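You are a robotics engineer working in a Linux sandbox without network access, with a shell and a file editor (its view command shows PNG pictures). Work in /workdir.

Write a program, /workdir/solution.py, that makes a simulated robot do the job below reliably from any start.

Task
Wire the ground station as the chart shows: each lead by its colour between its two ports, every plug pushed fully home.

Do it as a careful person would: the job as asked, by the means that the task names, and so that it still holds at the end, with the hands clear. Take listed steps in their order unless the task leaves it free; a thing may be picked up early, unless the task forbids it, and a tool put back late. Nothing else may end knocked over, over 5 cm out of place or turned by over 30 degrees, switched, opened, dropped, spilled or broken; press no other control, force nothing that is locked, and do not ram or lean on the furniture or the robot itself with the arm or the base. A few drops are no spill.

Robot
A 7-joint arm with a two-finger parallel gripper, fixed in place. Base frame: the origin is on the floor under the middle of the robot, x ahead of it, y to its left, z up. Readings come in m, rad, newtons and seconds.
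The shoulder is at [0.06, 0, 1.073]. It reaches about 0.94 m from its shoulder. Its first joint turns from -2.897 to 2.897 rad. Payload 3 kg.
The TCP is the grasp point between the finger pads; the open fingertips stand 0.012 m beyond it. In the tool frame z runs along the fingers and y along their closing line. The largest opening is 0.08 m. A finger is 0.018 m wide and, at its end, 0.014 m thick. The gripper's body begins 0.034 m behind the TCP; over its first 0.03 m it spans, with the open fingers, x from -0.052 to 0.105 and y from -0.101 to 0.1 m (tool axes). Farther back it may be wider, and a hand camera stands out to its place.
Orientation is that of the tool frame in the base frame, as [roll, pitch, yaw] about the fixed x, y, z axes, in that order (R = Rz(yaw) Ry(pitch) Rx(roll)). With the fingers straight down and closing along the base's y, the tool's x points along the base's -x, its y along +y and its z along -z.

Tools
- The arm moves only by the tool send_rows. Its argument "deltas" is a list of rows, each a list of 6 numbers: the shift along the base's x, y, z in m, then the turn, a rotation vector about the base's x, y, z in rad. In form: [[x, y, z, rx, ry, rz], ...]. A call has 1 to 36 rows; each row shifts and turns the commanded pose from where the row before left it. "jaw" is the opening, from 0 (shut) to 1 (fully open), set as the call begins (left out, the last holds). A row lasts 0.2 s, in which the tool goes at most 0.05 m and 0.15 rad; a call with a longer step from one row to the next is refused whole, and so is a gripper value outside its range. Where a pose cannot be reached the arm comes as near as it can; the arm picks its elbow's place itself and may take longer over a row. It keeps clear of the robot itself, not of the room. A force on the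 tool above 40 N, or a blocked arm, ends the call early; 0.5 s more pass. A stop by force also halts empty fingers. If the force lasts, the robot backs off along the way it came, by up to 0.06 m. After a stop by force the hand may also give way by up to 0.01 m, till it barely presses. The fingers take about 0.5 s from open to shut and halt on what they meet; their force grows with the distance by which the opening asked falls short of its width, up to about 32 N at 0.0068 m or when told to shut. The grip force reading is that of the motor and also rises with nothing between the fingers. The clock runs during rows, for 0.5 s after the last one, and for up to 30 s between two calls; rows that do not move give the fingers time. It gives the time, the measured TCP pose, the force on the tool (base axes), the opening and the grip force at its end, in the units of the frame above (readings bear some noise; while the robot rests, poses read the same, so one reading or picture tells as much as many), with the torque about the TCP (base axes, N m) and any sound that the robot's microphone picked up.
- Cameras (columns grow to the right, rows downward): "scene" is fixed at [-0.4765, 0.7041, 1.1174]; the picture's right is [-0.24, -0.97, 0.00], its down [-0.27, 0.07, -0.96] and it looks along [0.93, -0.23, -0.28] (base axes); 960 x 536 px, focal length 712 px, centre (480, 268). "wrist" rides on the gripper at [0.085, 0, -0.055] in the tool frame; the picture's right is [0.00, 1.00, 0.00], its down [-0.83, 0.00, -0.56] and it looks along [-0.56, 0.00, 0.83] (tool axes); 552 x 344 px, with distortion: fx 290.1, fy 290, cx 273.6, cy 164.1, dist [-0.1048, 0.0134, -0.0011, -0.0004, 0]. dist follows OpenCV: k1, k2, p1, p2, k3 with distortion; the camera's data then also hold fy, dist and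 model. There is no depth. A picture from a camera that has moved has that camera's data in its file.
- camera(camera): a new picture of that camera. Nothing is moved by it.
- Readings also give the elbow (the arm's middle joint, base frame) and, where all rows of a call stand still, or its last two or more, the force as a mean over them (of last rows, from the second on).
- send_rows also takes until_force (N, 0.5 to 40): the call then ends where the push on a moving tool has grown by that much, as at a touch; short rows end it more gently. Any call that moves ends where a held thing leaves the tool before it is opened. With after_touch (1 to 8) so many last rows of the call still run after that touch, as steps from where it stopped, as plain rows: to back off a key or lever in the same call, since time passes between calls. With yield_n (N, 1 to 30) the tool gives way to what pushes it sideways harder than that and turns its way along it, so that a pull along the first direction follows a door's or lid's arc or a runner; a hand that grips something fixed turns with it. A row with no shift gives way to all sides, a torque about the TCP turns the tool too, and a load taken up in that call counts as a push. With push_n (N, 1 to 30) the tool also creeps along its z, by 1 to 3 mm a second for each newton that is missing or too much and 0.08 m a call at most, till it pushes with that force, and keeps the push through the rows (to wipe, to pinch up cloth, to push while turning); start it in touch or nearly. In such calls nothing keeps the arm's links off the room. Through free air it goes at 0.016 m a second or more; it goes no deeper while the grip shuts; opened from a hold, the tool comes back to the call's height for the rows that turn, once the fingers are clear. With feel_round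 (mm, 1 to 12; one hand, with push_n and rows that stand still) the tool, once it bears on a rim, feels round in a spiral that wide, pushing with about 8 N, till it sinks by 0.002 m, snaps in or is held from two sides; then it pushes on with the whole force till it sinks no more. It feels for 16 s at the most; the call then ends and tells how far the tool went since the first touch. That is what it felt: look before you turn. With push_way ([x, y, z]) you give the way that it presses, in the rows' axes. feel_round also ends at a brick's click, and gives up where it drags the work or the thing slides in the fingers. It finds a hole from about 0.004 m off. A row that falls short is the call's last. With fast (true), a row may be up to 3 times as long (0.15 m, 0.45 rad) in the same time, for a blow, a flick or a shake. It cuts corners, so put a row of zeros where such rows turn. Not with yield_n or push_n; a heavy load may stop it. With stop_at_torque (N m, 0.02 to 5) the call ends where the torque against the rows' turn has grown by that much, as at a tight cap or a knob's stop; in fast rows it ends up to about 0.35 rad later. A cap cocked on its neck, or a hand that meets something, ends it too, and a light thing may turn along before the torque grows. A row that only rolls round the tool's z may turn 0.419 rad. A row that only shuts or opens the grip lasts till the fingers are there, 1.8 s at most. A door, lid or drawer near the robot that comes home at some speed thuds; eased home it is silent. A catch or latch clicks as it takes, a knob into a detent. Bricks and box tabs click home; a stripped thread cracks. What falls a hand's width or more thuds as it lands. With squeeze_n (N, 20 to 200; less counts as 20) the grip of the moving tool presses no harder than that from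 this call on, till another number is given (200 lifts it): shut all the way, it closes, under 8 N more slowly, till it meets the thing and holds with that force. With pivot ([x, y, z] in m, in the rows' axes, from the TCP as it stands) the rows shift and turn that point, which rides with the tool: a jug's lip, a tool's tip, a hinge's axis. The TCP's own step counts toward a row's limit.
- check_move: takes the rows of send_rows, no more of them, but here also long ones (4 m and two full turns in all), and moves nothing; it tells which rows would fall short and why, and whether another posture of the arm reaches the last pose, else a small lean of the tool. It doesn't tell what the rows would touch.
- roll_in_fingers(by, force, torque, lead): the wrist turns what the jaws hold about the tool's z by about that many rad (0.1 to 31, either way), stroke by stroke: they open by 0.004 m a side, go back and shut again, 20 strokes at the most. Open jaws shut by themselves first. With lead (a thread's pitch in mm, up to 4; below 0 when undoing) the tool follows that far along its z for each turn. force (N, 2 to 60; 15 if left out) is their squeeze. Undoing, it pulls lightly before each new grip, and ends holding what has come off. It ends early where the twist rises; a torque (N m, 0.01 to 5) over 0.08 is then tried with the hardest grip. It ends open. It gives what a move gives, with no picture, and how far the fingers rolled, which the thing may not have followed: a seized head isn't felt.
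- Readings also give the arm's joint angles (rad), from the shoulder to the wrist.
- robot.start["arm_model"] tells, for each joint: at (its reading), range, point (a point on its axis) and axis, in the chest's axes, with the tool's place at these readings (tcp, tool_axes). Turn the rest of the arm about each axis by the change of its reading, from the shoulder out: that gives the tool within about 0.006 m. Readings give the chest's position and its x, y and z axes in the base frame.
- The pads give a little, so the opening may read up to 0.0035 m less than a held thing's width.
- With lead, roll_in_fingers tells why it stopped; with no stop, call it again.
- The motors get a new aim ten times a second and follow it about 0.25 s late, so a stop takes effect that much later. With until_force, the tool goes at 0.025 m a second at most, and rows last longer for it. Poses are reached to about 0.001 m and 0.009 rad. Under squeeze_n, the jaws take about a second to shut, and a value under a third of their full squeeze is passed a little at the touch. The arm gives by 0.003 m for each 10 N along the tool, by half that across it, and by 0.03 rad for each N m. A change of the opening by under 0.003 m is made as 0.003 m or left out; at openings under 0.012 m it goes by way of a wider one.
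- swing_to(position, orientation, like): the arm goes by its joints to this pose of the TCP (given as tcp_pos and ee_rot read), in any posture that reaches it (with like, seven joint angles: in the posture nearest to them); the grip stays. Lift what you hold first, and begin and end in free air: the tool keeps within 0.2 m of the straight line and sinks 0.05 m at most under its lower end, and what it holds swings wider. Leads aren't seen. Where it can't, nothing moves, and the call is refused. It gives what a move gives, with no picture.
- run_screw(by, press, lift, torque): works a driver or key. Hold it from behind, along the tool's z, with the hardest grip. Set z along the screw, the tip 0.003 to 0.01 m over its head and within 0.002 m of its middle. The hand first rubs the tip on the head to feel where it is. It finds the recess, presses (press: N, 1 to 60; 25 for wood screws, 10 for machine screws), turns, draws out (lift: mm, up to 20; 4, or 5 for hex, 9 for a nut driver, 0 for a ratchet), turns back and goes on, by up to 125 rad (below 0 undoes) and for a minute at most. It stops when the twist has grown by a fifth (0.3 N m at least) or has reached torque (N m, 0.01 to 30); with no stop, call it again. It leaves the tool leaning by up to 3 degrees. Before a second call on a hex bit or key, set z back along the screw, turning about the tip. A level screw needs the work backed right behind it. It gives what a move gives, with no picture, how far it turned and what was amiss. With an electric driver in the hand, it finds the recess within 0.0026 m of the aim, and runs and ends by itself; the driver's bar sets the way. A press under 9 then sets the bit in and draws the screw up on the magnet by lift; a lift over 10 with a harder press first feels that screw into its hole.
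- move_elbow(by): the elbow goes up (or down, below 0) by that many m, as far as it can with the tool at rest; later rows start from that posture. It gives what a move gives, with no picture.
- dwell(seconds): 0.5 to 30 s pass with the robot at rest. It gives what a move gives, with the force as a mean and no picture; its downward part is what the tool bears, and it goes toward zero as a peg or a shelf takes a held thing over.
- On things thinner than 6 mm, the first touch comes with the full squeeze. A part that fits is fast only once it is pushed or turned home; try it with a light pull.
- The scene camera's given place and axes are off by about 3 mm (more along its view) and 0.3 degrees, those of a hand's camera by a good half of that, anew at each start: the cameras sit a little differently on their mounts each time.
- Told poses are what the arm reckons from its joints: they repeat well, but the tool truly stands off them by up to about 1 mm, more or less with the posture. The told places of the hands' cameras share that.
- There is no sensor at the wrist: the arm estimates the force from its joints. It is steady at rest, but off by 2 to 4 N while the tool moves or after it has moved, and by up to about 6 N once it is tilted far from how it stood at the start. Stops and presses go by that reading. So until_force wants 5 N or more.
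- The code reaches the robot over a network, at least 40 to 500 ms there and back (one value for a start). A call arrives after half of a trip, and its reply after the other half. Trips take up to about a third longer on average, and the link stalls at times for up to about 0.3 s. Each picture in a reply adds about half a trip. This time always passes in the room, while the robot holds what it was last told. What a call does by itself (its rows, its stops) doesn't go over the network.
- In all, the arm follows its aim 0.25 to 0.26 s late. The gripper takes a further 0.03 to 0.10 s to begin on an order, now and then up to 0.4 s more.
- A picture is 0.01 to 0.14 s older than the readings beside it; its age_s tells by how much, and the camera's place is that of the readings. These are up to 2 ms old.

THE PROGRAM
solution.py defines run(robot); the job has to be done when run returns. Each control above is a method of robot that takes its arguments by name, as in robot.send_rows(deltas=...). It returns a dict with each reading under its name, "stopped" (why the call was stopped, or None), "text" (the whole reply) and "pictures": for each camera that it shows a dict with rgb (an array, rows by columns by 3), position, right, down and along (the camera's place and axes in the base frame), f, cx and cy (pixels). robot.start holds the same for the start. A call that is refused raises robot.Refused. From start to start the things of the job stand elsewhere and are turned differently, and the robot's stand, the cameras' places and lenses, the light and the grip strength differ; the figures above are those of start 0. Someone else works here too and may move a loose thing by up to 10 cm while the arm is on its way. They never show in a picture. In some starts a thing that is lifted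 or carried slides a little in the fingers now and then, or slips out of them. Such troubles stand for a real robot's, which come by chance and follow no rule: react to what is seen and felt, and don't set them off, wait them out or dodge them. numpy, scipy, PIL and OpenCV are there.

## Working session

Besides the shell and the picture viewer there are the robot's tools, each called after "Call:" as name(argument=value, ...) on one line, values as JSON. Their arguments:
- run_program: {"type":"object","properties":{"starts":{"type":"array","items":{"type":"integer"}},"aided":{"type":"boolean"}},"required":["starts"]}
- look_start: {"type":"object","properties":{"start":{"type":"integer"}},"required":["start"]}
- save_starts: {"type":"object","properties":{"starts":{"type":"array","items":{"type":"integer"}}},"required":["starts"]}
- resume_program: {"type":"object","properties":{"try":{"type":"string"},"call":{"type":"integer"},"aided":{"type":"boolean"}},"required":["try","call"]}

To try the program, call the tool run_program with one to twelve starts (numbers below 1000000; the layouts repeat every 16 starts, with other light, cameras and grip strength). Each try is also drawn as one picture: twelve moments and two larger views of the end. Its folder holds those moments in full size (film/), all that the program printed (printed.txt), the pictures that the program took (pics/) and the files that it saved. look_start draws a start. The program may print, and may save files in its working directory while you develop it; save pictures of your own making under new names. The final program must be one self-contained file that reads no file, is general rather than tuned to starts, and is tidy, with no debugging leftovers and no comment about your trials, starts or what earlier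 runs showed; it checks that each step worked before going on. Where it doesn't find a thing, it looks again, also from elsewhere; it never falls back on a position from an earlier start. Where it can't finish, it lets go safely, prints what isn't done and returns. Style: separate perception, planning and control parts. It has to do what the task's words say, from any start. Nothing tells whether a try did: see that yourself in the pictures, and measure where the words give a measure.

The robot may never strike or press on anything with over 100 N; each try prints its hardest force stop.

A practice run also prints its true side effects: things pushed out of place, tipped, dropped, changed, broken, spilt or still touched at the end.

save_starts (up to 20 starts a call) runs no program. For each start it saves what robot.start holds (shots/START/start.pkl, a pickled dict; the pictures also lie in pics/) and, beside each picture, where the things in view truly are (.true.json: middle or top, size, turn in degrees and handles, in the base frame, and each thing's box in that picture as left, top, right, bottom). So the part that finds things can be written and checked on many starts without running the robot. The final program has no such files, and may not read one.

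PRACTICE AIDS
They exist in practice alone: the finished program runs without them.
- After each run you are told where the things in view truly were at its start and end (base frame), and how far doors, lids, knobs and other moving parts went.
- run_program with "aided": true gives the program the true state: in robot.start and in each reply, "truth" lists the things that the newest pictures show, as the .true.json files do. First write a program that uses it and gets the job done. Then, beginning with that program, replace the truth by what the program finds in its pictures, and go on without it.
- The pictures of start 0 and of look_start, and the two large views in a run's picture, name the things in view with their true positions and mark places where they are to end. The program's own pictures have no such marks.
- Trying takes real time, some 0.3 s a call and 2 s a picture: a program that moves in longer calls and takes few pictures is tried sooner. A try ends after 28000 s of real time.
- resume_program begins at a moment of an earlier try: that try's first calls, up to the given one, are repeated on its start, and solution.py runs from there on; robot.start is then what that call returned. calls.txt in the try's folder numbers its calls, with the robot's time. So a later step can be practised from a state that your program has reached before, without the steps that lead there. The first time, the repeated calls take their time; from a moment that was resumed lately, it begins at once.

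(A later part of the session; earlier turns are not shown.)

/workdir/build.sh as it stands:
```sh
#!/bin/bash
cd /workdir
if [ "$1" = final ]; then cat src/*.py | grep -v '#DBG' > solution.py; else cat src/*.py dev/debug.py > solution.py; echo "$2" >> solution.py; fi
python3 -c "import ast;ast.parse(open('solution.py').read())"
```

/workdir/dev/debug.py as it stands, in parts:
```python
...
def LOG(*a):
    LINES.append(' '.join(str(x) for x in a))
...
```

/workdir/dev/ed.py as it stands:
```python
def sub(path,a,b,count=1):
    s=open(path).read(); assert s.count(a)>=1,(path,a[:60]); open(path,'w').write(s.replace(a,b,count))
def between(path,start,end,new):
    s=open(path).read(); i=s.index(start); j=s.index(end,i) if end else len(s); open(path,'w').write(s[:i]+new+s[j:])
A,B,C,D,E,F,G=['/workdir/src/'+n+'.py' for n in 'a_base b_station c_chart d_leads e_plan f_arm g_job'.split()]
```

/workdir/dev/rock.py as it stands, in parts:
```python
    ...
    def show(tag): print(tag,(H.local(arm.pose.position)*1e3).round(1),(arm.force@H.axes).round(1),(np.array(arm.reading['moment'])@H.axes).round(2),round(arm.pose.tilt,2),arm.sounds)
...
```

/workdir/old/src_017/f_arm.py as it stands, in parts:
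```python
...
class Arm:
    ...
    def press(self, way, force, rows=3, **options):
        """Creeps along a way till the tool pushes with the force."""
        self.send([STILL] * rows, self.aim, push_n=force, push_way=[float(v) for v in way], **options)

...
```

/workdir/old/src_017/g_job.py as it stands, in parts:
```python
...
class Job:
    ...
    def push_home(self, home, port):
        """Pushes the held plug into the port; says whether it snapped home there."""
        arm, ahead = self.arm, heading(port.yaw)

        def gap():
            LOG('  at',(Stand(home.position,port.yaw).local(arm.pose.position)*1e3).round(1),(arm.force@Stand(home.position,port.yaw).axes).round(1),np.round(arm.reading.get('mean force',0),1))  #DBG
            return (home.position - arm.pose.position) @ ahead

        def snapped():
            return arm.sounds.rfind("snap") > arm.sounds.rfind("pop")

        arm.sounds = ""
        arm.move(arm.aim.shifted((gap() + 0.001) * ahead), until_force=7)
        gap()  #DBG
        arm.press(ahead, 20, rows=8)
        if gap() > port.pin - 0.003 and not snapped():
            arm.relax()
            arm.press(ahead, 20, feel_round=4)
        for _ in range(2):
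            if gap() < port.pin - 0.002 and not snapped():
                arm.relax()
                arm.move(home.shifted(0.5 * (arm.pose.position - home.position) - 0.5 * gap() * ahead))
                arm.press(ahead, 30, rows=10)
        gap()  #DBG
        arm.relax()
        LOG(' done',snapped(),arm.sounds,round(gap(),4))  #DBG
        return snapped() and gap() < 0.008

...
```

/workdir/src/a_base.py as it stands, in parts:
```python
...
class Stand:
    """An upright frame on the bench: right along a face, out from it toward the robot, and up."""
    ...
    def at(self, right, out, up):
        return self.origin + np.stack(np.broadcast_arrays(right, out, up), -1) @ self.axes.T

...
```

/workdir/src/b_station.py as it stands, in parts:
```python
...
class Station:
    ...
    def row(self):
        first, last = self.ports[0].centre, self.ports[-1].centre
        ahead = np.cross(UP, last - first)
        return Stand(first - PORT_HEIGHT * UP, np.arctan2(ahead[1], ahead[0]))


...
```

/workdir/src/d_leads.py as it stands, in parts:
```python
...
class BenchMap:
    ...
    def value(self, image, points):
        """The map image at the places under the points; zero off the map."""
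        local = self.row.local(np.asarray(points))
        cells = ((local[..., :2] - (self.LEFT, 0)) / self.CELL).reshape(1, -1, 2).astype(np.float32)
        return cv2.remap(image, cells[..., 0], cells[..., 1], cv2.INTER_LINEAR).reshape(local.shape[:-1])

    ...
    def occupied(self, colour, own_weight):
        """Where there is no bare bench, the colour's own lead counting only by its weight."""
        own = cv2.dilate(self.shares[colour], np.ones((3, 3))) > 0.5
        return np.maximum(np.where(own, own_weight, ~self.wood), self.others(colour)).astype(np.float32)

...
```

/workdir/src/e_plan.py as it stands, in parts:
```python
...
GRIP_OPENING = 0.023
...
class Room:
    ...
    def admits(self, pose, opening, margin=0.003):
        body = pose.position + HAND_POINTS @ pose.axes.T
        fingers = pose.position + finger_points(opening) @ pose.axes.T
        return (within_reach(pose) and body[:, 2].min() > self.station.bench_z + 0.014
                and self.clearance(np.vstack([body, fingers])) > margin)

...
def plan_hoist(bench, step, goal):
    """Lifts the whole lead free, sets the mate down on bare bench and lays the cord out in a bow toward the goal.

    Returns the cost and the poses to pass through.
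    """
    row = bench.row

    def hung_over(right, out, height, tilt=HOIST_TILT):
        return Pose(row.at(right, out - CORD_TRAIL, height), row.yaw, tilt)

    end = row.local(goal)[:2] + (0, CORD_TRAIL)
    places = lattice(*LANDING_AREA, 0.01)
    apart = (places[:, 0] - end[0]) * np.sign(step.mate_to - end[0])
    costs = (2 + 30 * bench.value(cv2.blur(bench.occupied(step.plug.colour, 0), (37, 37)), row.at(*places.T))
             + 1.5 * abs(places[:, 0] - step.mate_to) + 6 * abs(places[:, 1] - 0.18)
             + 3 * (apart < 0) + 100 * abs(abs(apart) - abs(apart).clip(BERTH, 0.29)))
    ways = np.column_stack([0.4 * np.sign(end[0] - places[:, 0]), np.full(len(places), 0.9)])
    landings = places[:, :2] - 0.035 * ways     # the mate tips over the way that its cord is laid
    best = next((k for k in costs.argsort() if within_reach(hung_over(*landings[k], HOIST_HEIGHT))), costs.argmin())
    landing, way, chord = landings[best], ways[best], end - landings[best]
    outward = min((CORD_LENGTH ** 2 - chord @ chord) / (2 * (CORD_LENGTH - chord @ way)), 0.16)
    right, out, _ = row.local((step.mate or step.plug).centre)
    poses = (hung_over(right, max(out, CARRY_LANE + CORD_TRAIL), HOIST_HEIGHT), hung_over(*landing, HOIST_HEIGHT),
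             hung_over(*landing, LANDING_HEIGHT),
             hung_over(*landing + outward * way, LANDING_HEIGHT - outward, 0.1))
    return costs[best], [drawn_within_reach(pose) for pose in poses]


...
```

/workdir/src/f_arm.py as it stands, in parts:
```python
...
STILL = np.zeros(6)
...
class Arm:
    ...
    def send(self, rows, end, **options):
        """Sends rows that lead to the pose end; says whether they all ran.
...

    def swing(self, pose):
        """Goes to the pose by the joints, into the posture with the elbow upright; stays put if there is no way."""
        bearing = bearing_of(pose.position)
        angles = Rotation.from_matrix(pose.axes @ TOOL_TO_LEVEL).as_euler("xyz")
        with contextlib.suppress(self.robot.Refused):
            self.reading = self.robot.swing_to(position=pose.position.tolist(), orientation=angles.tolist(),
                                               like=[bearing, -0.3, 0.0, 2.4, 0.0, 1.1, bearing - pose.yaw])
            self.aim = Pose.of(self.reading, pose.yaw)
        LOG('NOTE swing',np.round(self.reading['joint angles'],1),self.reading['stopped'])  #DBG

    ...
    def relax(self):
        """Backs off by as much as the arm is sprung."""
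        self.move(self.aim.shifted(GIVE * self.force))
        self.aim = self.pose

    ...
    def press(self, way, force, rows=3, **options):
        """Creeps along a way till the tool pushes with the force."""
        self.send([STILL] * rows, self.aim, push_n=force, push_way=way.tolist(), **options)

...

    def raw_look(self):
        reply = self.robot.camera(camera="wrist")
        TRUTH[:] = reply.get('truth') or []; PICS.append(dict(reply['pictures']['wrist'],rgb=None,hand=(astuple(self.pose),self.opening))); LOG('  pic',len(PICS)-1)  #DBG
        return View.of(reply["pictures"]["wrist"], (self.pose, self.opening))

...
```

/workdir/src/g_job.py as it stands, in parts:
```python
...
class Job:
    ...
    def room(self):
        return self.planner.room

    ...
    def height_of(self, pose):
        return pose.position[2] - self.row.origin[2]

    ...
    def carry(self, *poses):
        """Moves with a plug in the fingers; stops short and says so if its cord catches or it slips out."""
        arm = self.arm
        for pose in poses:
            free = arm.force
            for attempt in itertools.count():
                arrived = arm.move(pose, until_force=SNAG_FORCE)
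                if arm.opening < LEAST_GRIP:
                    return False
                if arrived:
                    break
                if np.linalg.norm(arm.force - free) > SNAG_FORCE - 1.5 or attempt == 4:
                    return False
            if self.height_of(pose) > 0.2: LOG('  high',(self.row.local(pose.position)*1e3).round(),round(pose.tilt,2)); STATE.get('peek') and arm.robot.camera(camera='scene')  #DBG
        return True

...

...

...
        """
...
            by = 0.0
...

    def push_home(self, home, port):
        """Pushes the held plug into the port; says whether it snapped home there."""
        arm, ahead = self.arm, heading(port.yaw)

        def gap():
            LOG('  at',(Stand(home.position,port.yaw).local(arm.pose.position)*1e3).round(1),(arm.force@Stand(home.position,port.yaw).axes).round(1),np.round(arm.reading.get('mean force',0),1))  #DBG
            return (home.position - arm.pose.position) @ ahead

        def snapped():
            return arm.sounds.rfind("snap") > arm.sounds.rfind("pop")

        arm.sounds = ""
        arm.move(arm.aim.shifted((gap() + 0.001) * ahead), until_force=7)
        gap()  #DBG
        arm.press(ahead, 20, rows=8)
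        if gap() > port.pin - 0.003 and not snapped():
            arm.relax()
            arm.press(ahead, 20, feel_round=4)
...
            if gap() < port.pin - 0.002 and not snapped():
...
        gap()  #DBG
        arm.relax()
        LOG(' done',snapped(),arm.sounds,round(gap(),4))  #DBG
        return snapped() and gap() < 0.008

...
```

```bash
cd /workdir; rm -rf old/src_017; cp -r src old/src_017; cd dev; python3 - <<'E'
from ed import *
sub(F,'''    def raw_look(self):''','''    def press_turning(self, way, force, rotation, centre):
        """Presses along a way while the tool turns by a rotation vector about a point."""
        self.send([np.append(np.zeros(3), rotation / 2)] * 2 + [STILL] * 7, self.aim, push_n=force,
                  push_way=way.tolist(), pivot=(centre - self.pose.position).tolist())

    def raw_look(self):''')
sub(F,"push_way=[float(v) for v in way]","push_way=way.tolist()")
sub(G,'''    def push_home(self, home, port):''','''    def straighten(self, home, port, force):
        """Pushes on while tipping the hand about the port's mouth, back toward the port's axis.

        A plug that has pitched in the fingers jams in the port, and its pin leads the hand up or down from that axis.
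        """
        pose, face = self.arm.pose, Stand(port.centre, port.yaw)
        by = np.clip((pose.position - home.position)[2] / 0.02, -0.06, 0.06)
        if not self.room.admits(replace(home, tilt=pose.tilt + by), GRIP_OPENING, 0.0015):
            by = 0.0
        self.arm.press_turning(face.ahead, force, by * face.right, port.centre)
        LOG('NOTE rock',round(by,3))  #DBG

    def push_home(self, home, port):''')
between(G,"        for _ in range(2):\n            if gap() < port.pin - 0.002","        gap()  #DBG\n        arm.relax()\n        LOG(' done'",'''        for force in (24, 30, 30):
            if gap() < port.pin - 0.002 and not snapped():
                self.straighten(home, port, force)
''')
E
cd ..; ./build.sh dev ""; python3 -c "import solution"; sed -n '/def straighten/,/def draw_back/p' src/g_job.py | grep -v DBG
```

```text
    def straighten(self, home, port, force):
        """Pushes on while tipping the hand about the port's mouth, back toward the port's axis.

        A plug that has pitched in the fingers jams in the port, and its pin leads the hand up or down from that axis.
        """
        pose, face = self.arm.pose, Stand(port.centre, port.yaw)
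        by = np.clip((pose.position - home.position)[2] / 0.02, -0.06, 0.06)
        if not self.room.admits(replace(home, tilt=pose.tilt + by), GRIP_OPENING, 0.0015):
            by = 0.0
        self.arm.press_turning(face.ahead, force, by * face.right, port.centre)

    def push_home(self, home, port):
        """Pushes the held plug into the port; says whether it snapped home there."""
        arm, ahead = self.arm, heading(port.yaw)

        def gap():
            return (home.position - arm.pose.position) @ ahead

        def snapped():
            return arm.sounds.rfind("snap") > arm.sounds.rfind("pop")

        arm.sounds = ""
        arm.move(arm.aim.shifted((gap() + 0.001) * ahead), until_force=7)
        arm.press(ahead, 20, rows=8)
        if gap() > port.pin - 0.003 and not snapped():
            arm.relax()
            arm.press(ahead, 20, feel_round=4)
        for force in (24, 30, 30):
            if gap() < port.pin - 0.002 and not snapped():
                self.straighten(home, port, force)
        arm.relax()
        return snapped() and gap() < 0.008

    def draw_back(self, port):
```

Call:
run_program(starts=[170,168,179,182,185,187,189,190])

```text
start 170: the program ran to its end; ended at 837 s after 397 calls; force stops 0; side effects: none; picture: runs/023_start170/film.png
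truly, at the start (base frame, m): red lead middle [0.125, 0.749, 0.743]; red plug middle [0.223, 0.825, 0.746], turned -67.0 degrees; red plug middle [0.247, 0.77, 0.746], turned -67.0 degrees; white lead middle [0.332, 0.513, 0.745]; white plug middle [0.343, 0.639, 0.746], turned -17.0 degrees; white plug middle [0.399, 0.617, 0.746], turned -18.0 degrees; green lead middle [0.358, 0.466, 0.743]; green plug middle [0.448, 0.55, 0.746], turned -58.0 degrees; green plug middle [0.477, 0.497, 0.746], turned -63.0 degrees; yellow lead middle [0.439, 0.364, 0.743]; yellow plug middle [0.53, 0.45, 0.746], turned -60.0 degrees; yellow plug middle [0.56, 0.398, 0.746], turned -60.0 degrees; blue lead middle [0.5, 0.273, 0.743]; blue plug middle [0.597, 0.349, 0.746], turned -66.0 degrees; blue plug middle [0.621, 0.294, 0.746], turned -66.0 degrees
truly, at the end (base frame, m): red lead middle [0.495, 0.467, 0.766]; red plug middle [0.658, 0.432, 0.776], turned -45.0 degrees; red plug middle [0.463, 0.627, 0.776], turned -95.0 degrees; white lead middle [0.557, 0.372, 0.756]; white plug middle [0.589, 0.504, 0.776], turned -45.0 degrees; white plug middle [0.693, 0.399, 0.775], turned -45.0 degrees; green lead middle [0.268, 0.659, 0.756]; green plug middle [0.302, 0.788, 0.776], turned -45.0 degrees; green plug middle [0.398, 0.692, 0.776], turned -45.0 degrees; yellow lead middle [0.386, 0.587, 0.759]; yellow plug middle [0.337, 0.756, 0.776], turned -45.0 degrees; yellow plug middle [0.556, 0.537, 0.776], turned -45.0 degrees; blue lead middle [0.395, 0.533, 0.756]; blue plug middle [0.43, 0.66, 0.776], turned -45.0 degrees; blue plug middle [0.522, 0.568, 0.776], turned -45.0 degrees
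All five leads are wired as the chart shows.
seated 10 t 836.6 surveys 14

start 168: the program ran to its end; ended at 818 s after 432 calls; force stops 0; side effects: none; picture: runs/023_start168/film.png
truly, at the start (base frame, m): red lead middle [0.433, 0.198, 0.743]; red plug middle [0.556, 0.188, 0.746], turned -109.0 degrees; red plug middle [0.537, 0.131, 0.746], turned -109.0 degrees; white lead middle [0.513, 0.036, 0.743]; white plug middle [0.631, 0.079, 0.746], turned -84.0 degrees; white plug middle [0.637, 0.019, 0.746], turned -84.0 degrees; green lead middle [0.442, -0.085, 0.743]; green plug middle [0.564, -0.069, 0.746], turned -96.0 degrees; green plug middle [0.558, -0.129, 0.746], turned -96.0 degrees; yellow lead middle [0.426, -0.25, 0.744]; yellow plug middle [0.543, -0.203, 0.746], turned -83.0 degrees; yellow plug middle [0.549, -0.255, 0.746], turned -77.0 degrees; blue lead middle [0.43, -0.307, 0.744]; blue plug middle [0.553, -0.332, 0.746], turned -114.0 degrees; blue plug middle [0.523, -0.383, 0.746], turned -117.0 degrees
truly, at the end (base frame, m): red lead middle [0.579, -0.17, 0.763]; red plug middle [0.67, -0.31, 0.775], turned -90.0 degrees; red plug middle [0.671, -0.034, 0.776], turned 90.0 degrees; white lead middle [0.557, -0.283, 0.757]; white plug middle [0.673, -0.21, 0.776], turned -90.0 degrees; white plug middle [0.673, -0.358, 0.776], turned -90.0 degrees; green lead middle [0.556, 0.127, 0.756]; green plug middle [0.671, 0.194, 0.776], turned -90.0 degrees; green plug middle [0.671, 0.058, 0.776], turned -90.0 degrees; yellow lead middle [0.59, -0.006, 0.758]; yellow plug middle [0.673, 0.146, 0.776], turned -90.0 degrees; yellow plug middle [0.673, -0.164, 0.776], turned -91.0 degrees; blue lead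 middle [0.637, -0.048, 0.756]; blue plug middle [0.671, -0.118, 0.776], turned -90.0 degrees; blue plug middle [0.671, 0.012, 0.776], turned -90.0 degrees
All five leads are wired as the chart shows.
seated 10 t 818.1 surveys 15

start 179: the program ran to its end; ended at 957 s after 416 calls; force stops 0; side effects: none; picture: runs/023_start179/film.png
truly, at the start (base frame, m): red lead middle [0.239, 0.616, 0.743]; red plug middle [0.333, 0.696, 0.746], turned -64.0 degrees; red plug middle [0.359, 0.643, 0.746], turned -64.0 degrees; white lead middle [0.394, 0.389, 0.743]; white plug middle [0.428, 0.511, 0.746], turned -28.0 degrees; white plug middle [0.477, 0.48, 0.746], turned -31.0 degrees; green lead middle [0.477, 0.352, 0.744]; green plug middle [0.555, 0.448, 0.746], turned -51.0 degrees; green plug middle [0.59, 0.402, 0.746], turned -56.0 degrees; yellow lead middle [0.542, 0.321, 0.743]; yellow plug middle [0.646, 0.39, 0.746], turned -71.0 degrees; yellow plug middle [0.666, 0.333, 0.746], turned -70.0 degrees; blue lead middle [0.542, 0.156, 0.743]; blue plug middle [0.633, 0.239, 0.746], turned -62.0 degrees; blue plug middle [0.662, 0.187, 0.746], turned -62.0 degrees
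truly, at the end (base frame, m): red lead middle [0.6, 0.355, 0.76]; red plug middle [0.569, 0.521, 0.776], turned -45.0 degrees; red plug middle [0.764, 0.326, 0.776], turned -45.0 degrees; white lead middle [0.664, 0.266, 0.756]; white plug middle [0.695, 0.398, 0.776], turned -45.0 degrees; white plug middle [0.8, 0.293, 0.776], turned -45.0 degrees; green lead middle [0.373, 0.555, 0.755]; green plug middle [0.408, 0.682, 0.776], turned -45.0 degrees; green plug middle [0.504, 0.586, 0.776], turned -45.0 degrees; yellow lead middle [0.492, 0.481, 0.759]; yellow plug middle [0.443, 0.65, 0.776], turned -45.0 degrees; yellow plug middle [0.663, 0.431, 0.776], turned -45.0 degrees; blue lead middle [0.5, 0.427, 0.756]; blue plug middle [0.537, 0.553, 0.776], turned -45.0 degrees; blue plug middle [0.628, 0.462, 0.776], turned -45.0 degrees
All five leads are wired as the chart shows.
seated 10 t 956.8 surveys 14

start 182: the program ran to its end; ended at 1177 s after 594 calls; force stops 0; side effects: none; picture: runs/023_start182/film.png
truly, at the start (base frame, m): red lead middle [0.112, 0.673, 0.743]; red plug middle [0.214, 0.743, 0.746], turned -70.0 degrees; red plug middle [0.234, 0.687, 0.746], turned -70.0 degrees; white lead middle [0.275, 0.522, 0.743]; white plug middle [0.291, 0.64, 0.746], turned -28.0 degrees; white plug middle [0.352, 0.628, 0.746], turned -25.0 degrees; green lead middle [0.265, 0.485, 0.745]; green plug middle [0.375, 0.542, 0.747], turned -79.0 degrees; green plug middle [0.389, 0.481, 0.746], turned -72.0 degrees; yellow lead middle [0.321, 0.295, 0.742]; yellow plug middle [0.338, 0.421, 0.746], turned -22.0 degrees; yellow plug middle [0.393, 0.396, 0.747], turned -19.0 degrees; blue lead middle [0.422, 0.364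, 0.757]; blue plug middle [0.523, 0.424, 0.746], turned -84.0 degrees; blue plug middle [0.543, 0.372, 0.746], turned 2.0 degrees
truly, at the end (base frame, m): red lead middle [0.424, 0.462, 0.758]; red plug middle [0.392, 0.627, 0.776], turned -78.0 degrees; red plug middle [0.587, 0.432, 0.775], turned -45.0 degrees; white lead middle [0.487, 0.371, 0.756]; white plug middle [0.518, 0.504, 0.776], turned -45.0 degrees; white plug middle [0.623, 0.399, 0.776], turned -45.0 degrees; green lead middle [0.204, 0.669, 0.757]; green plug middle [0.327, 0.692, 0.776], turned -45.0 degrees; green plug middle [0.231, 0.788, 0.776], turned -45.0 degrees; yellow lead middle [0.378, 0.609, 0.771]; yellow plug middle [0.485, 0.537, 0.776], turned 134.0 degrees; yellow plug middle [0.267, 0.755, 0.776], turned -44.0 degrees; blue lead middle [0.336, 0.531, 0.767]; blue plug middle [0.452, 0.567, 0.775], turned -124.0 degrees; blue plug middle [0.36, 0.66, 0.776], turned -45.0 degrees
All five leads are wired as the chart shows.
seated 10 t 1177.4 surveys 21

start 185: the program ran to its end; ended at 906 s after 397 calls; force stops 0; side effects: none; picture: runs/023_start185/film.png
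truly, at the start (base frame, m): red lead middle [0.13, 0.485, 0.743]; red plug middle [0.157, 0.606, 0.746], turned -25.0 degrees; red plug middle [0.209, 0.578, 0.746], turned -29.0 degrees; white lead middle [0.231, 0.497, 0.743]; white plug middle [0.293, 0.606, 0.746], turned -39.0 degrees; white plug middle [0.337, 0.565, 0.746], turned -45.0 degrees; green lead middle [0.299, 0.387, 0.743]; green plug middle [0.372, 0.486, 0.746], turned -51.0 degrees; green plug middle [0.41, 0.44, 0.746], turned -51.0 degrees; yellow lead middle [0.225, 0.294, 0.741]; yellow plug middle [0.297, 0.397, 0.747], turned -48.0 degrees; yellow plug middle [0.336, 0.352, 0.746], turned -49.0 degrees; blue lead middle [0.385, 0.156, 0.742]; blue plug middle [0.453, 0.259, 0.746], turned -48.0 degrees; blue plug middle [0.494, 0.214, 0.746], turned -48.0 degrees
truly, at the end (base frame, m): red lead middle [0.424, 0.396, 0.767]; red plug middle [0.587, 0.361, 0.776], turned -45.0 degrees; red plug middle [0.392, 0.556, 0.776], turned 134.0 degrees; white lead middle [0.487, 0.3, 0.757]; white plug middle [0.518, 0.433, 0.776], turned -45.0 degrees; white plug middle [0.623, 0.329, 0.776], turned -45.0 degrees; green lead middle [0.196, 0.59, 0.755]; green plug middle [0.231, 0.718, 0.776], turned -45.0 degrees; green plug middle [0.327, 0.621, 0.776], turned -45.0 degrees; yellow lead middle [0.315, 0.516, 0.76]; yellow plug middle [0.267, 0.685, 0.776], turned -45.0 degrees; yellow plug middle [0.486, 0.466, 0.776], turned -45.0 degrees; blue lead middle [0.323, 0.463, 0.757]; blue plug middle [0.36, 0.589, 0.776], turned -45.0 degrees; blue plug middle [0.452, 0.497, 0.776], turned -45.0 degrees
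All five leads are wired as the chart shows.
seated 10 t 905.6 surveys 14

start 187: the program ran to its end; ended at 991 s after 459 calls; force stops 0; side effects: none; picture: runs/023_start187/film.png
truly, at the start (base frame, m): red lead middle [0.137, 0.588, 0.743]; red plug middle [0.208, 0.689, 0.746], turned -49.0 degrees; red plug middle [0.247, 0.644, 0.746], turned -49.0 degrees; white lead middle [0.337, 0.478, 0.743]; white plug middle [0.402, 0.585, 0.746], turned -45.0 degrees; white plug middle [0.445, 0.543, 0.746], turned -45.0 degrees; green lead middle [0.352, 0.448, 0.743]; green plug middle [0.415, 0.554, 0.746], turned -45.0 degrees; green plug middle [0.457, 0.511, 0.746], turned -46.0 degrees; yellow lead middle [0.371, 0.335, 0.743]; yellow plug middle [0.422, 0.45, 0.746], turned -38.0 degrees; yellow plug middle [0.469, 0.413, 0.746], turned -38.0 degrees; blue lead middle [0.498, 0.382, 0.743]; blue plug middle [0.538, 0.501, 0.746], turned -38.0 degrees; blue plug middle [0.585, 0.464, 0.746], turned -38.0 degrees
truly, at the end (base frame, m): red lead middle [0.496, 0.467, 0.766]; red plug middle [0.658, 0.432, 0.776], turned -45.0 degrees; red plug middle [0.463, 0.627, 0.776], turned -115.0 degrees; white lead middle [0.557, 0.372, 0.757]; white plug middle [0.589, 0.504, 0.776], turned -45.0 degrees; white plug middle [0.694, 0.4, 0.776], turned -45.0 degrees; green lead middle [0.267, 0.66, 0.756]; green plug middle [0.302, 0.788, 0.776], turned -45.0 degrees; green plug middle [0.398, 0.692, 0.776], turned -45.0 degrees; yellow lead middle [0.386, 0.587, 0.758]; yellow plug middle [0.337, 0.756, 0.776], turned -45.0 degrees; yellow plug middle [0.556, 0.537, 0.776], turned -45.0 degrees; blue lead middle [0.399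, 0.529, 0.756]; blue plug middle [0.43, 0.66, 0.776], turned -45.0 degrees; blue plug middle [0.522, 0.568, 0.776], turned -45.0 degrees
All five leads are wired as the chart shows.
seated 10 t 990.9 surveys 17

start 189: the program ran to its end; ended at 840 s after 415 calls; force stops 0; side effects: none; picture: runs/023_start189/film.png
truly, at the start (base frame, m): red lead middle [0.189, 0.699, 0.743]; red plug middle [0.271, 0.791, 0.746], turned -56.0 degrees; red plug middle [0.305, 0.741, 0.746], turned -56.0 degrees; white lead middle [0.301, 0.552, 0.743]; white plug middle [0.382, 0.647, 0.746], turned -55.0 degrees; white plug middle [0.417, 0.598, 0.746], turned -55.0 degrees; green lead middle [0.378, 0.425, 0.743]; green plug middle [0.444, 0.529, 0.746], turned -47.0 degrees; green plug middle [0.485, 0.485, 0.746], turned -47.0 degrees; yellow lead middle [0.516, 0.301, 0.743]; yellow plug middle [0.555, 0.42, 0.746], turned -32.0 degrees; yellow plug middle [0.606, 0.388, 0.746], turned -32.0 degrees; blue lead middle [0.567, 0.209, 0.743]; blue plug middle [0.643, 0.306, 0.746], turned -52.0 degrees; blue plug middle [0.68, 0.259, 0.746], turned -52.0 degrees
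truly, at the end (base frame, m): red lead middle [0.531, 0.432, 0.766]; red plug middle [0.693, 0.397, 0.776], turned -45.0 degrees; red plug middle [0.498, 0.592, 0.776], turned -47.0 degrees; white lead middle [0.593, 0.336, 0.757]; white plug middle [0.624, 0.469, 0.776], turned -45.0 degrees; white plug middle [0.729, 0.364, 0.776], turned -45.0 degrees; green lead middle [0.303, 0.625, 0.756]; green plug middle [0.337, 0.753, 0.776], turned -45.0 degrees; green plug middle [0.433, 0.657, 0.776], turned -45.0 degrees; yellow lead middle [0.42, 0.551, 0.759]; yellow plug middle [0.373, 0.72, 0.776], turned -45.0 degrees; yellow plug middle [0.592, 0.501, 0.776], turned -45.0 degrees; blue lead middle [0.43, 0.497, 0.756]; blue plug middle [0.466, 0.624, 0.776], turned -45.0 degrees; blue plug middle [0.558, 0.532, 0.776], turned -45.0 degrees
All five leads are wired as the chart shows.
seated 10 t 839.7 surveys 15

start 190: the program ran to its end; ended at 906 s after 394 calls; force stops 0; side effects: none; picture: runs/023_start190/film.png
truly, at the start (base frame, m): red lead middle [0.175, 0.479, 0.745]; red plug middle [0.198, 0.6, 0.746], turned -26.0 degrees; red plug middle [0.249, 0.577, 0.747], turned -23.0 degrees; white lead middle [0.202, 0.455, 0.744]; white plug middle [0.308, 0.522, 0.746], turned -72.0 degrees; white plug middle [0.327, 0.465, 0.746], turned -67.0 degrees; green lead middle [0.362, 0.268, 0.743]; green plug middle [0.361, 0.392, 0.746], turned -14.0 degrees; green plug middle [0.419, 0.377, 0.746], turned -14.0 degrees; yellow lead middle [0.486, 0.204, 0.744]; yellow plug middle [0.466, 0.329, 0.746], turned -6.0 degrees; yellow plug middle [0.526, 0.321, 0.746], turned -7.0 degrees; blue lead middle [0.471, 0.185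, 0.745]; blue plug middle [0.579, 0.244, 0.747], turned -76.0 degrees; blue plug middle [0.595, 0.186, 0.746], turned -76.0 degrees; wiring chart middle [0.649, 0.66, 0.963], turned -46.0 degrees
truly, at the end (base frame, m): red lead middle [0.491, 0.322, 0.763]; red plug middle [0.463, 0.486, 0.776], turned -45.0 degrees; red plug middle [0.658, 0.29, 0.776], turned -45.0 degrees; white lead middle [0.569, 0.232, 0.765]; white plug middle [0.694, 0.258, 0.776], turned -151.0 degrees; white plug middle [0.589, 0.363, 0.776], turned -45.0 degrees; green lead middle [0.268, 0.519, 0.756]; green plug middle [0.302, 0.647, 0.776], turned -45.0 degrees; green plug middle [0.398, 0.551, 0.776], turned -45.0 degrees; yellow lead middle [0.385, 0.446, 0.759]; yellow plug middle [0.337, 0.614, 0.776], turned -45.0 degrees; yellow plug middle [0.556, 0.395, 0.776], turned -45.0 degrees; blue lead middle [0.394, 0.392, 0.757]; blue plug middle [0.43, 0.518, 0.776], turned -45.0 degrees; blue plug middle [0.522, 0.426, 0.776], turned -45.0 degrees
All five leads are wired as the chart shows.
seated 10 t 905.4 surveys 14
```

```bash
cd /workdir; cat > dev/odd.sh <<'E'
#!/bin/bash
cd /workdir
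dev/brief.sh $(cd runs; ls -d $1*) | sed 's/ NOTE swing \[[^]]*\] None//g' | grep -v "p20\* OK g-\?[0-9.]*$" | grep -v "None c[0-9.]* NOTE rest \[[^]]*\] *\(HOIST\)\? *$" | grep -v '^$' | cut -c1-200
E
chmod +x dev/odd.sh; dev/odd.sh 023; dev/brief.sh 023_start182 | cut -c1-150
```

```text
# 023_start168
m8 6/6 blue@498>3 c0.4 p20 p24* NOTE rock -0.056 OK g-2.3
m14 0/0 0:0.0/93 1:-0.2/91 2:-0.6/92 3:0.4/89 4:-2.5/95 5:-1.1/94 6:-1.2/89 7:-1.4/93 8:0.1/91 9:-1.2/93
# 023_start170
m5 8/8 yellow@400>1 c0.0 p20 p24* NOTE rock -0.06 OK g-0.7
m10 3/3 white@549>9 c0.2 p20 p24 NOTE rock -0.011 p30* NOTE rock -0.001 OK g0.5
m13 0/0 0:-0.6/91 1:-1.1/92 2:-0.8/90 3:-0.9/92 4:-2.6/94 5:-1.7/94 6:-1.8/90 7:-1.3/94 8:-1.0/92 9:-1.2/94
# 023_start179
m9 4/4 white@-121>7 c0.1 NOTE HOIST [566. 109.] p20 p24* NOTE rock 0.06 OK g-0.5
m13 0/0 0:-0.1/93 1:-0.5/92 2:-0.8/92 3:-0.5/93 4:-2.4/94 5:-1.3/94 6:-1.4/89 7:-1.6/93 8:-0.8/92 9:-2.1/92
# 023_start182
m7 7/7 yellow@306>6 c1.2 p20 p24 NOTE rock -0.06 p30 NOTE rock -0.06 p30 NOTE rock -0.06 FAIL g-3.3 REFUSED 0.0118 NOTE rest [265. 167.]
m11 4/4 white@-121>7 c0.1 NOTE HOIST [566. 109.] SHORT p20 SHORT feel SHORT FAIL g11.2 REFUSED 0.0122 NOTE rest [404. 162.]
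m13 3/3 white@553>9 c0.2 p20 p24 NOTE rock -0.06 p30 NOTE rock 0.0 p30 NOTE rock 0.0 FAIL g4.0 REFUSED 0.0122 NOTE rest [493. 162.]
m14 3/3 white@511>9 c0.1 p20 p24* NOTE rock -0.048 OK g-0.9
m16 1/1
m18 1/1
m19 1/1 red@252>4 c2.0 p20 p24* NOTE rock -0.06 OK g-4.9
m20 0/0 0:-0.0/91 1:-0.3/89 2:-0.5/92 3:-0.5/92 4:-1.7/94 5:-0.2/94 6:-0.5/81 7:-1.0/94 8:-0.8/92 9:-1.8/93
# 023_start185
m9 4/4 white@-118>7 c0.0 NOTE HOIST [566. 108.] p20 p24* NOTE rock -0.06 OK g-1.1
m13 0/0 0:-0.3/93 1:-0.7/92 2:-0.2/90 3:-0.1/93 4:-1.5/92 5:-0.6/94 6:-0.9/90 7:-0.7/94 8:-0.4/93 9:-1.2/93
# 023_start187
m4 10/10 green@306>0 c2.7 MISS
m12 4/4 white@-120>7 c0.1 NOTE HOIST [566. 108.] p20 p24* NOTE rock 0.039 OK g-0.1
m16 0/0 0:0.2/92 1:-0.3/91 2:-0.3/91 3:-0.6/92 4:-2.3/94 5:-0.6/94 6:-0.8/90 7:-0.9/94 8:-0.2/92 9:-1.0/94
# 023_start189
m14 0/0 0:0.4/93 1:-0.1/91 2:-0.2/92 3:-0.1/91 4:-1.8/93 5:-0.4/93 6:-0.7/89 7:-1.1/94 8:-0.7/92 9:-1.7/94
# 023_start190
m1 10/10 white@92>None c2.6 MISS
m13 0/0 0:-0.3/93 1:-0.8/92 2:-0.4/92 3:-0.4/92 4:-2.1/93 5:-0.7/94 6:-0.9/89 7:-1.4/94 8:-0.3/92 9:-1.2/94
# 023_start182

m0 10/10 red@20>None c0.0 NOTE rest [-220.  232.]
m1 10/10 red@72>None c0.0 NOTE rest [-171.  172.]
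m2 10/10 white@148>None c0.0 NOTE rest [-121.  162.] HOIST
m3 10/10 green@310>0 c0.2 p20* OK g0.3
m4 9/9 green@152>None c1.3 NOTE rest [206. 162.]
m5 9/9 green@204>2 c0.0 p20* OK g-0.3
m6 8/8 yellow@393>1 c0.2 NOTE HOIST [299. 108.] p20* OK g-0.5
m7 7/7 yellow@306>6 c1.2 p20 p24 NOTE rock -0.06 p30 NOTE rock -0.06 p30 NOTE rock -0.06 FAIL g-3.3 REFUSED 0.0118 NOTE rest [265. 167.]
m8 7/7 yellow@271>6 c0.3 p20* OK g-0.9
m9 6/6 blue@504>3 c0.1 p20* OK g-0.3
m10 5/5 blue@380>5 c0.0 p20* OK g-0.7
m11 4/4 white@-121>7 c0.1 NOTE HOIST [566. 109.] SHORT p20 SHORT feel SHORT FAIL g11.2 REFUSED 0.0122 NOTE rest [404. 162.] NOTE swing [ 1.1 -0.1 -0. 
m12 4/4 white@405>7 c0.0 p20* OK g-1.0
m13 3/3 white@553>9 c0.2 p20 p24 NOTE rock -0.06 p30 NOTE rock 0.0 p30 NOTE rock 0.0 FAIL g4.0 REFUSED 0.0122 NOTE rest [493. 162.]
m14 3/3 white@511>9 c0.1 p20 p24* NOTE rock -0.048 OK g-0.9
m15 2/2 red@-172>8 c0.0 NOTE HOIST [281. 108.] p20* OK g0.1
m16 1/1
m17 1/1 NOTE way round red@504>8 c0.0 NOTE HOIST [291. 108.] POP p20* OK g-0.1
m18 1/1
m19 1/1 red@252>4 c2.0 p20 p24* NOTE rock -0.06 OK g-4.9
m20 0/0 0:-0.0/91 1:-0.3/89 2:-0.5/92 3:-0.5/92 4:-1.7/94 5:-0.2/94 6:-0.5/81 7:-1.0/94 8:-0.8/92 9:-1.8/93
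```

View /workdir/runs/023_start182/maps.png

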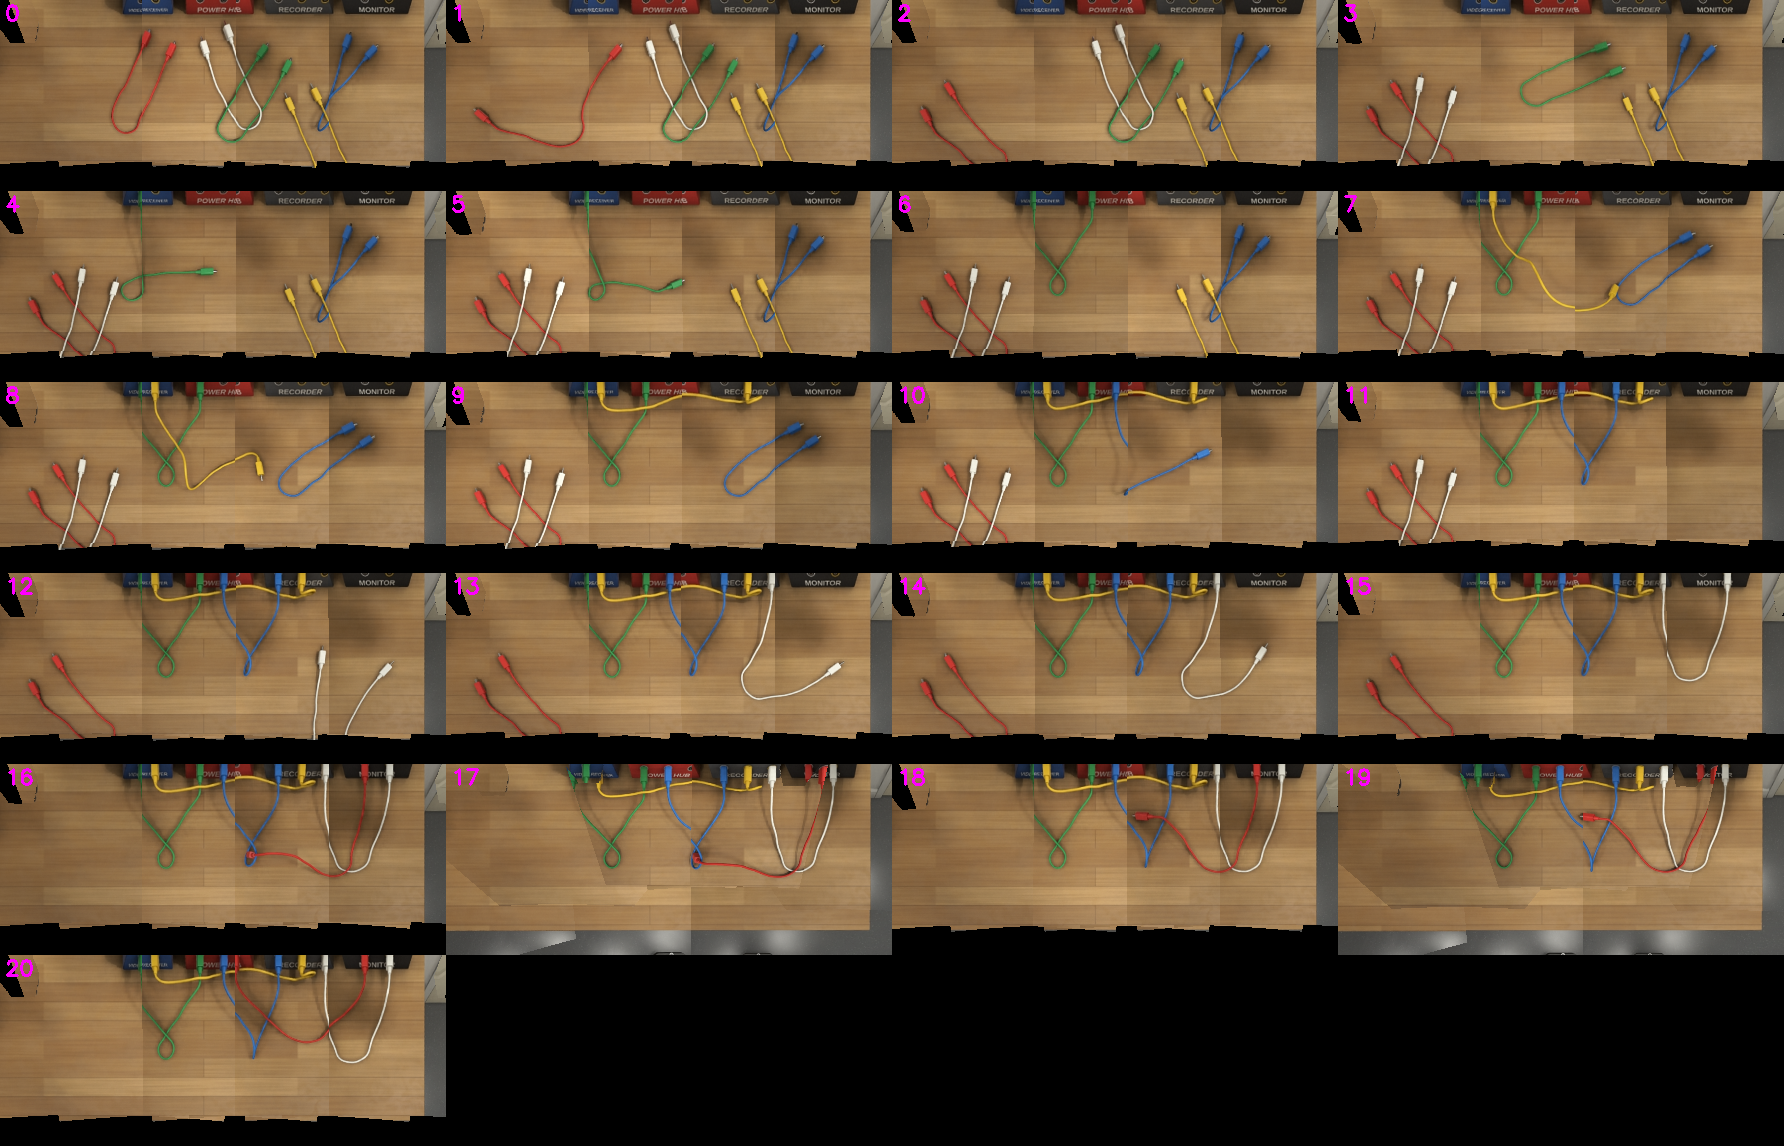

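```bash
cd /workdir; awk '/== map 11 /,/== map 12 /' runs/023_start182/log.txt | cut -c1-330 | grep -v pic | sed -n 2,34p | sed 's/stopped in row.*q \[/STOP q [/'; grep -c SHORT runs/01[5-7]*/log.txt runs/023*/log.txt | grep -v ':0'
```

```text
 choices [('white', -121, 7, 0, 0.1)]
 send 7 {'jaw': 0.6} t 636.9 err [2.9 1.2 1.1] 0.018 F [1.  0.7 1.2] w 0.0479   q [ 1.9  1.  -0.4  1.2  0.2  0.8  1. ] 
 closer (-121,158 y-9 z9 p-5 m94) [-0.  -0.9  1.6] 
 grasp 0.0 [-0.16  0.1   0.  ] 0.0151
 send 3 {'jaw': 0.29} t 638.6 err [2.1 2.  1.6] 0.023 F [2.2 0.1 0.3] w 0.0228   q [ 1.8  1.1 -0.3  1.2  0.2  0.9  0.9] 
 send 1 {} t 639.4 err [2.7 2.2 1.9] 0.023 F [1.6 0.7 0.8] w 0.0228   q [ 1.8  1.1 -0.3  1.2  0.2  0.9  0.9] 
 send 1 {} t 640.2 err [2.7 1.2 1.1] 0.023 F [1.4 0.  0.8] w 0.0228   q [ 1.8  1.1 -0.3  1.2  0.2  0.9  0.9] 
 send 1 {} t 641.0 err [2.7 1.6 1. ] 0.023 F [1.9 0.2 0.6] w 0.0228   q [ 1.8  1.1 -0.3  1.2  0.2  0.9  0.9] 
 send 1 {'until_force': 7} t 643.1 err [3.5 1.3 1.1] 0.025 F [ 1.6 -0.6  2.5] w 0.0228   q [ 1.8  1.2 -0.3  1.1  0.2  0.8  0.9] 
 send 1 {'jaw': 0.0} t 644.1 err [3.2 1.3 1.1] 0.023 F [ 1.4 -0.5  2.6] w 0.0122   q [ 1.8  1.2 -0.3  1.1  0.2  0.8  0.9] 
 hold [ 0.8  0.  -6.4] -13
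NOTE HOIST [566. 109.]
 send 1 {'until_force': 7} t 645.2 err [2.9 2.  1.3] 0.023 F [ 1.1  1.2 -0.5] w 0.0122   q [ 1.8  1.1 -0.3  1.1  0.2  0.8  0.9] 
 send 2 {'until_force': 7} t 647.5 err [2.7 1.3 1.1] 0.023 F [ 1.4 -0.3 -0.1] w 0.0122   q [ 1.9  1.  -0.4  1.2  0.3  0.9  0.9] 
 send 11 {'until_force': 7} t 665.2 err [2.8 1.1 1.4] 0.018 F [2.  1.8 1. ] w 0.0122   q [ 2.   0.4 -0.6  1.3 -0.1  1.1  0.8] 
  high [-51. 145. 490.] 0.5
 send 16 {'until_force': 7} t 690.4 err [2.5 0.1 1.7] 0.017 F [0.  1.4 0.7] w 0.0122   q [ 1.9 -0.5 -1.2  2.  -0.5  0.9  0.1] 
  high [566. 109. 490.] 0.5
 send 3 {'until_force': 7} t 694.6 err [2.1 0.8 1.8] 0.016 F [0.4 0.9 1.2] w 0.0122   q [ 1.9 -0.5 -1.3  2.2 -0.6  0.6  0.2] 
  high [566. 109. 400.] 0.5
 send 6 {'until_force': 7} t 703.8 err [2.  0.9 1.2] 0.026 F [0.7 0.  0.2] w 0.0122   q [ 1.7 -0.5 -1.1  2.5 -0.6  0.8  0.3] 
  high [505. 246. 247.] 0.1
 send 7 {'until_force': 7} t 714.1 err [1.5 1.  1.5] 0.019 F [ 0.2 -1.2 -0.1] w 0.0122   q [ 2.9 -1.4 -1.8  1.9 -1.4  1.4  0.8] 
 send 3 {'until_force': 7} t 717.3 err [1.5 0.7 1.4] 0.021 F [0.4 0.6 0.4] w 0.0122   q [ 2.9 -1.4 -1.9  1.9 -1.7  1.1  0.9] 
 send 1 {'until_force': 7} t 718.8 err [1.8 0.7 1.4] 0.021 F [1.3 1.  1.5] w 0.0122   q [ 2.9 -1.7 -1.7  1.8 -1.9  1.3  0.8] 
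 send 1 {} t 719.6 err [1.8 1.3 1.3] 0.02 F [1.1 0.5 1.5] w 0.0122   q [ 2.9 -1.7 -1.7  1.8 -1.9  1.3  0.8] 
  at [-0.3 15.8  0.2] [ 0.4 -1.1  1.5] 0
 send 1 {'until_force': 7} t 720.4 err [-7.7 -8.6  1.6] 0.015 F [-2.8 -0.8 -0.1] w 0.0122   q [ 2.9 -1.7 -1.7  1.8 -1.9  1.3  0.8] SHORT row 1 (row 1: joint 1, 2 at its end (1 is at the shoulder); short by 0.012 m and 0.0 rad)
  at [-0.  12.7  0.5] [-1.4  2.5 -0.1] 0
 send 8 {'push_n': 20} t 721.2 err [0. 0. 0.] 0.0 F [-3. -1.  0.] w 0.0122   q [ 2.9 -1.7 -1.7  1.8 -1.9  1.3  0.8] SHORT row 1 (row 1: joint 1, 2 at its end (1 is at the shoulder); short by 0.0 m and 0.0 rad)
  at [-0.  12.7  0.5] [-1.4  2.8  0. ] 0
 send 1 {} t 722.0 err [ 0.3  0.5 -0.3] 0.003 F [-4.9 -0.5 -0.9] w 0.0122   q [ 2.9 -1.7 -1.7  1.8 -1.9  1.3  0.8] 
 send 3 {'push_n': 20, 'feel_round': 4} t 734.2 err [1.  0.8 0.4] 0.011 F [-7.7  1.1 -2.9] w 0.0122   q [ 2.9 -1.7 -1.7  1.8 -1.9  1.3  0.8] SHORT row 2, 3 (row 2: joint 1, 2 at its end (1 is at the shoulder); short by 0.0 m and 0.0 rad)
runs/023_start182/log.txt:3
```

```bash
cd /workdir; python3 - <<'E'
import re,glob,numpy as np
R=[];Q=[]
for run in sorted(glob.glob('/workdir/runs/01[57]*')+glob.glob('/workdir/runs/023*')):
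    first=None
    for l in open(run+'/log.txt'):
        s=l.strip()
        if s.startswith('choices'): first=None; n=0
        if s.startswith('send'):
            a=float(re.search(r'\] (\S+) F',s)[1]); n=n+1 if 'push_n' in s else n if first else 0
            q=[float(x) for x in re.search(r' q \[([^\]]*)\]',s)[1].split()]
        if s.startswith('at') and first is None: first=(a,q)
        if s.startswith('done'): R.append((first[0],n>1)); Q.append(first[1])
R=np.array(R); Q=np.array(Q)
for lo,hi in((0,.008),(.008,.014),(.014,.02),(.02,.04)):
    m=(R[:,0]>=lo)&(R[:,0]<hi); print(lo,hi,m.sum(),R[m,1].sum())
print(np.histogram(abs(Q[:,2]),[0,.5,1,1.3,1.6,3])[0])
E
grep -n " 694.6 \| 703.8 " runs/023_start182/calls.txt
cat > dev/elb.py <<'E'

def run(robot):
    r=robot.start; show=lambda r:print(r['time_s'],np.round(r['joint angles'],2),r['elbow'],r['tcp_pos'],r['ee_rot'],r['gripper_width'],r.get('stopped'))
    show(r)
    for _ in range(2):
        r=robot.move_elbow(by=0.3); show(r)
    print(r['text'][:300])
E
./build.sh dev "$(cat dev/elb.py)"
```

```text
0 0.008 133 9.0
0.008 0.014 99 11.0
0.014 0.02 16 2.0
0.02 0.04 2 1.0
[238  11   0   0   1]
344:344 694.6 s send_rows
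345:345 703.8 s send_rows
```

Call:
resume_program(try="023_start182", call=344)

```text
start 182: the program ran to its end; ended at 697 s after 2 calls; force stops 0; side effects: ground white lead a is still touched; picture: runs/024_start182/film.png
truly, at the start (base frame, m): red lead middle [0.112, 0.673, 0.743]; red plug middle [0.214, 0.743, 0.746], turned -70.0 degrees; red plug middle [0.234, 0.687, 0.746], turned -70.0 degrees; white lead middle [0.275, 0.522, 0.743]; white plug middle [0.291, 0.64, 0.746], turned -28.0 degrees; white plug middle [0.352, 0.628, 0.746], turned -25.0 degrees; green lead middle [0.265, 0.485, 0.745]; green plug middle [0.375, 0.542, 0.747], turned -79.0 degrees; green plug middle [0.389, 0.481, 0.746], turned -72.0 degrees; yellow lead middle [0.321, 0.295, 0.742]; yellow plug middle [0.338, 0.421, 0.746], turned -22.0 degrees; yellow plug middle [0.393, 0.396, 0.747], turned -19.0 degrees; blue lead middle [0.422, 0.364, 0.757]; blue plug middle [0.523, 0.424, 0.746], turned -84.0 degrees; blue plug middle [0.543, 0.372, 0.746], turned 2.0 degrees
truly, at the end (base frame, m): red lead middle [-0.047, 0.682, 0.743]; red plug middle [-0.076, 0.798, 0.746], turned -18.0 degrees; red plug middle [0.001, 0.801, 0.746], turned -13.0 degrees; white lead middle [0.487, 0.286, 0.968]; white plug middle [0.571, 0.326, 1.137], turned -45.0 degrees; white plug middle [0.512, 0.279, 0.764], turned 140.0 degrees; green lead middle [0.204, 0.669, 0.757]; green plug middle [0.327, 0.692, 0.776], turned -45.0 degrees; green plug middle [0.231, 0.788, 0.776], turned -45.0 degrees; yellow lead middle [0.382, 0.613, 0.771]; yellow plug middle [0.485, 0.537, 0.776], turned 134.0 degrees; yellow plug middle [0.267, 0.755, 0.776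], turned -43.0 degrees; blue lead middle [0.332, 0.537, 0.765]; blue plug middle [0.452, 0.567, 0.775], turned -125.0 degrees; blue plug middle [0.36, 0.66, 0.776], turned -45.0 degrees
694.6 [ 1.94 -0.45 -1.29  2.16 -0.56  0.65  0.15] [0.1771, -0.0823, 1.367] [0.5663, 0.3208, 1.1424] [-3.138, 0.513, -2.358] 0.0122 None
696.0 [ 1.58 -0.21 -1.    2.19 -0.12  0.56 -0.15] [0.13, -0.0201, 1.391] [0.5662, 0.3207, 1.1423] [-3.138, 0.513, -2.36] 0.0122 None
696.9 [ 1.58 -0.21 -1.    2.19 -0.12  0.56 -0.15] [0.13, -0.0209, 1.3909] [0.5661, 0.3207, 1.1423] [-3.138, 0.513, -2.36] 0.0122 None
time_s: 696.9
tcp_pos: [0.5661, 0.3207, 1.1423]
ee_rot: [-3.138, 0.513, -2.36]
contact_force: [0.8, 1.4, 0.9]
moment: [-0.18, 0.03, 0.02]
gripper_width: 0.0122
grasp_force: 33.0
joint angles: [1.581, -0.208, -0.998, 2.189, -0.119, 0.565, -0.15]
elbow: [0.13, -0.0209, 1.3909]
out of reach, approached
```

```bash
cd /workdir; cp -r src old/src_023; cd dev; python3 - <<'E'
from ed import *
sub(F,'''    def swing(self, pose):''','''    def raise_elbow(self):
        """Brings the elbow back up with the tool at rest, before its drift runs the shoulder into its stops."""
        with contextlib.suppress(self.robot.Refused):
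            self.reading = self.robot.move_elbow(by=0.3)
        LOG('NOTE elbow',np.round(self.reading['joint angles'][:3],1))  #DBG

    def swing(self, pose):''')
sub(G,'''            if self.height_of(pose) > 0.2: LOG(''','''            if arm.elbow_astray:
                arm.raise_elbow()
            if self.height_of(pose) > 0.2: LOG(''')
sub(E,'''    costs = (2 + 30 * bench.value(cv2.blur(bench.occupied(step.plug.colour, 0), (37, 37)), row.at(*places.T))
             + 1.5 * abs(places[:, 0] - step.mate_to) + 6 * abs(places[:, 1] - 0.18)
''','''    crowding = bench.value(cv2.GaussianBlur(bench.occupied(step.plug.colour, 0), (0, 0), 14), row.at(*places.T))
    costs = (2 + 35 * crowding + 1.5 * abs(places[:, 0] - step.mate_to) + 6 * abs(places[:, 1] - 0.18)
''')
E
cd ..; ./build.sh dev ""; python3 -c "import solution"; sed -n '/def carry(self/,/def in_lane/p' src/g_job.py | grep -v DBG
```

```text
    def carry(self, *poses):
        """Moves with a plug in the fingers; stops short and says so if its cord catches or it slips out."""
        arm = self.arm
        for pose in poses:
            free = arm.force
            for attempt in itertools.count():
                arrived = arm.move(pose, until_force=SNAG_FORCE)
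                if arm.opening < LEAST_GRIP:
                    return False
                if arrived:
                    break
                if np.linalg.norm(arm.force - free) > SNAG_FORCE - 1.5 or attempt == 4:
                    return False
            if arm.elbow_astray:
                arm.raise_elbow()
        return True

    def in_lane(self, pose):
```

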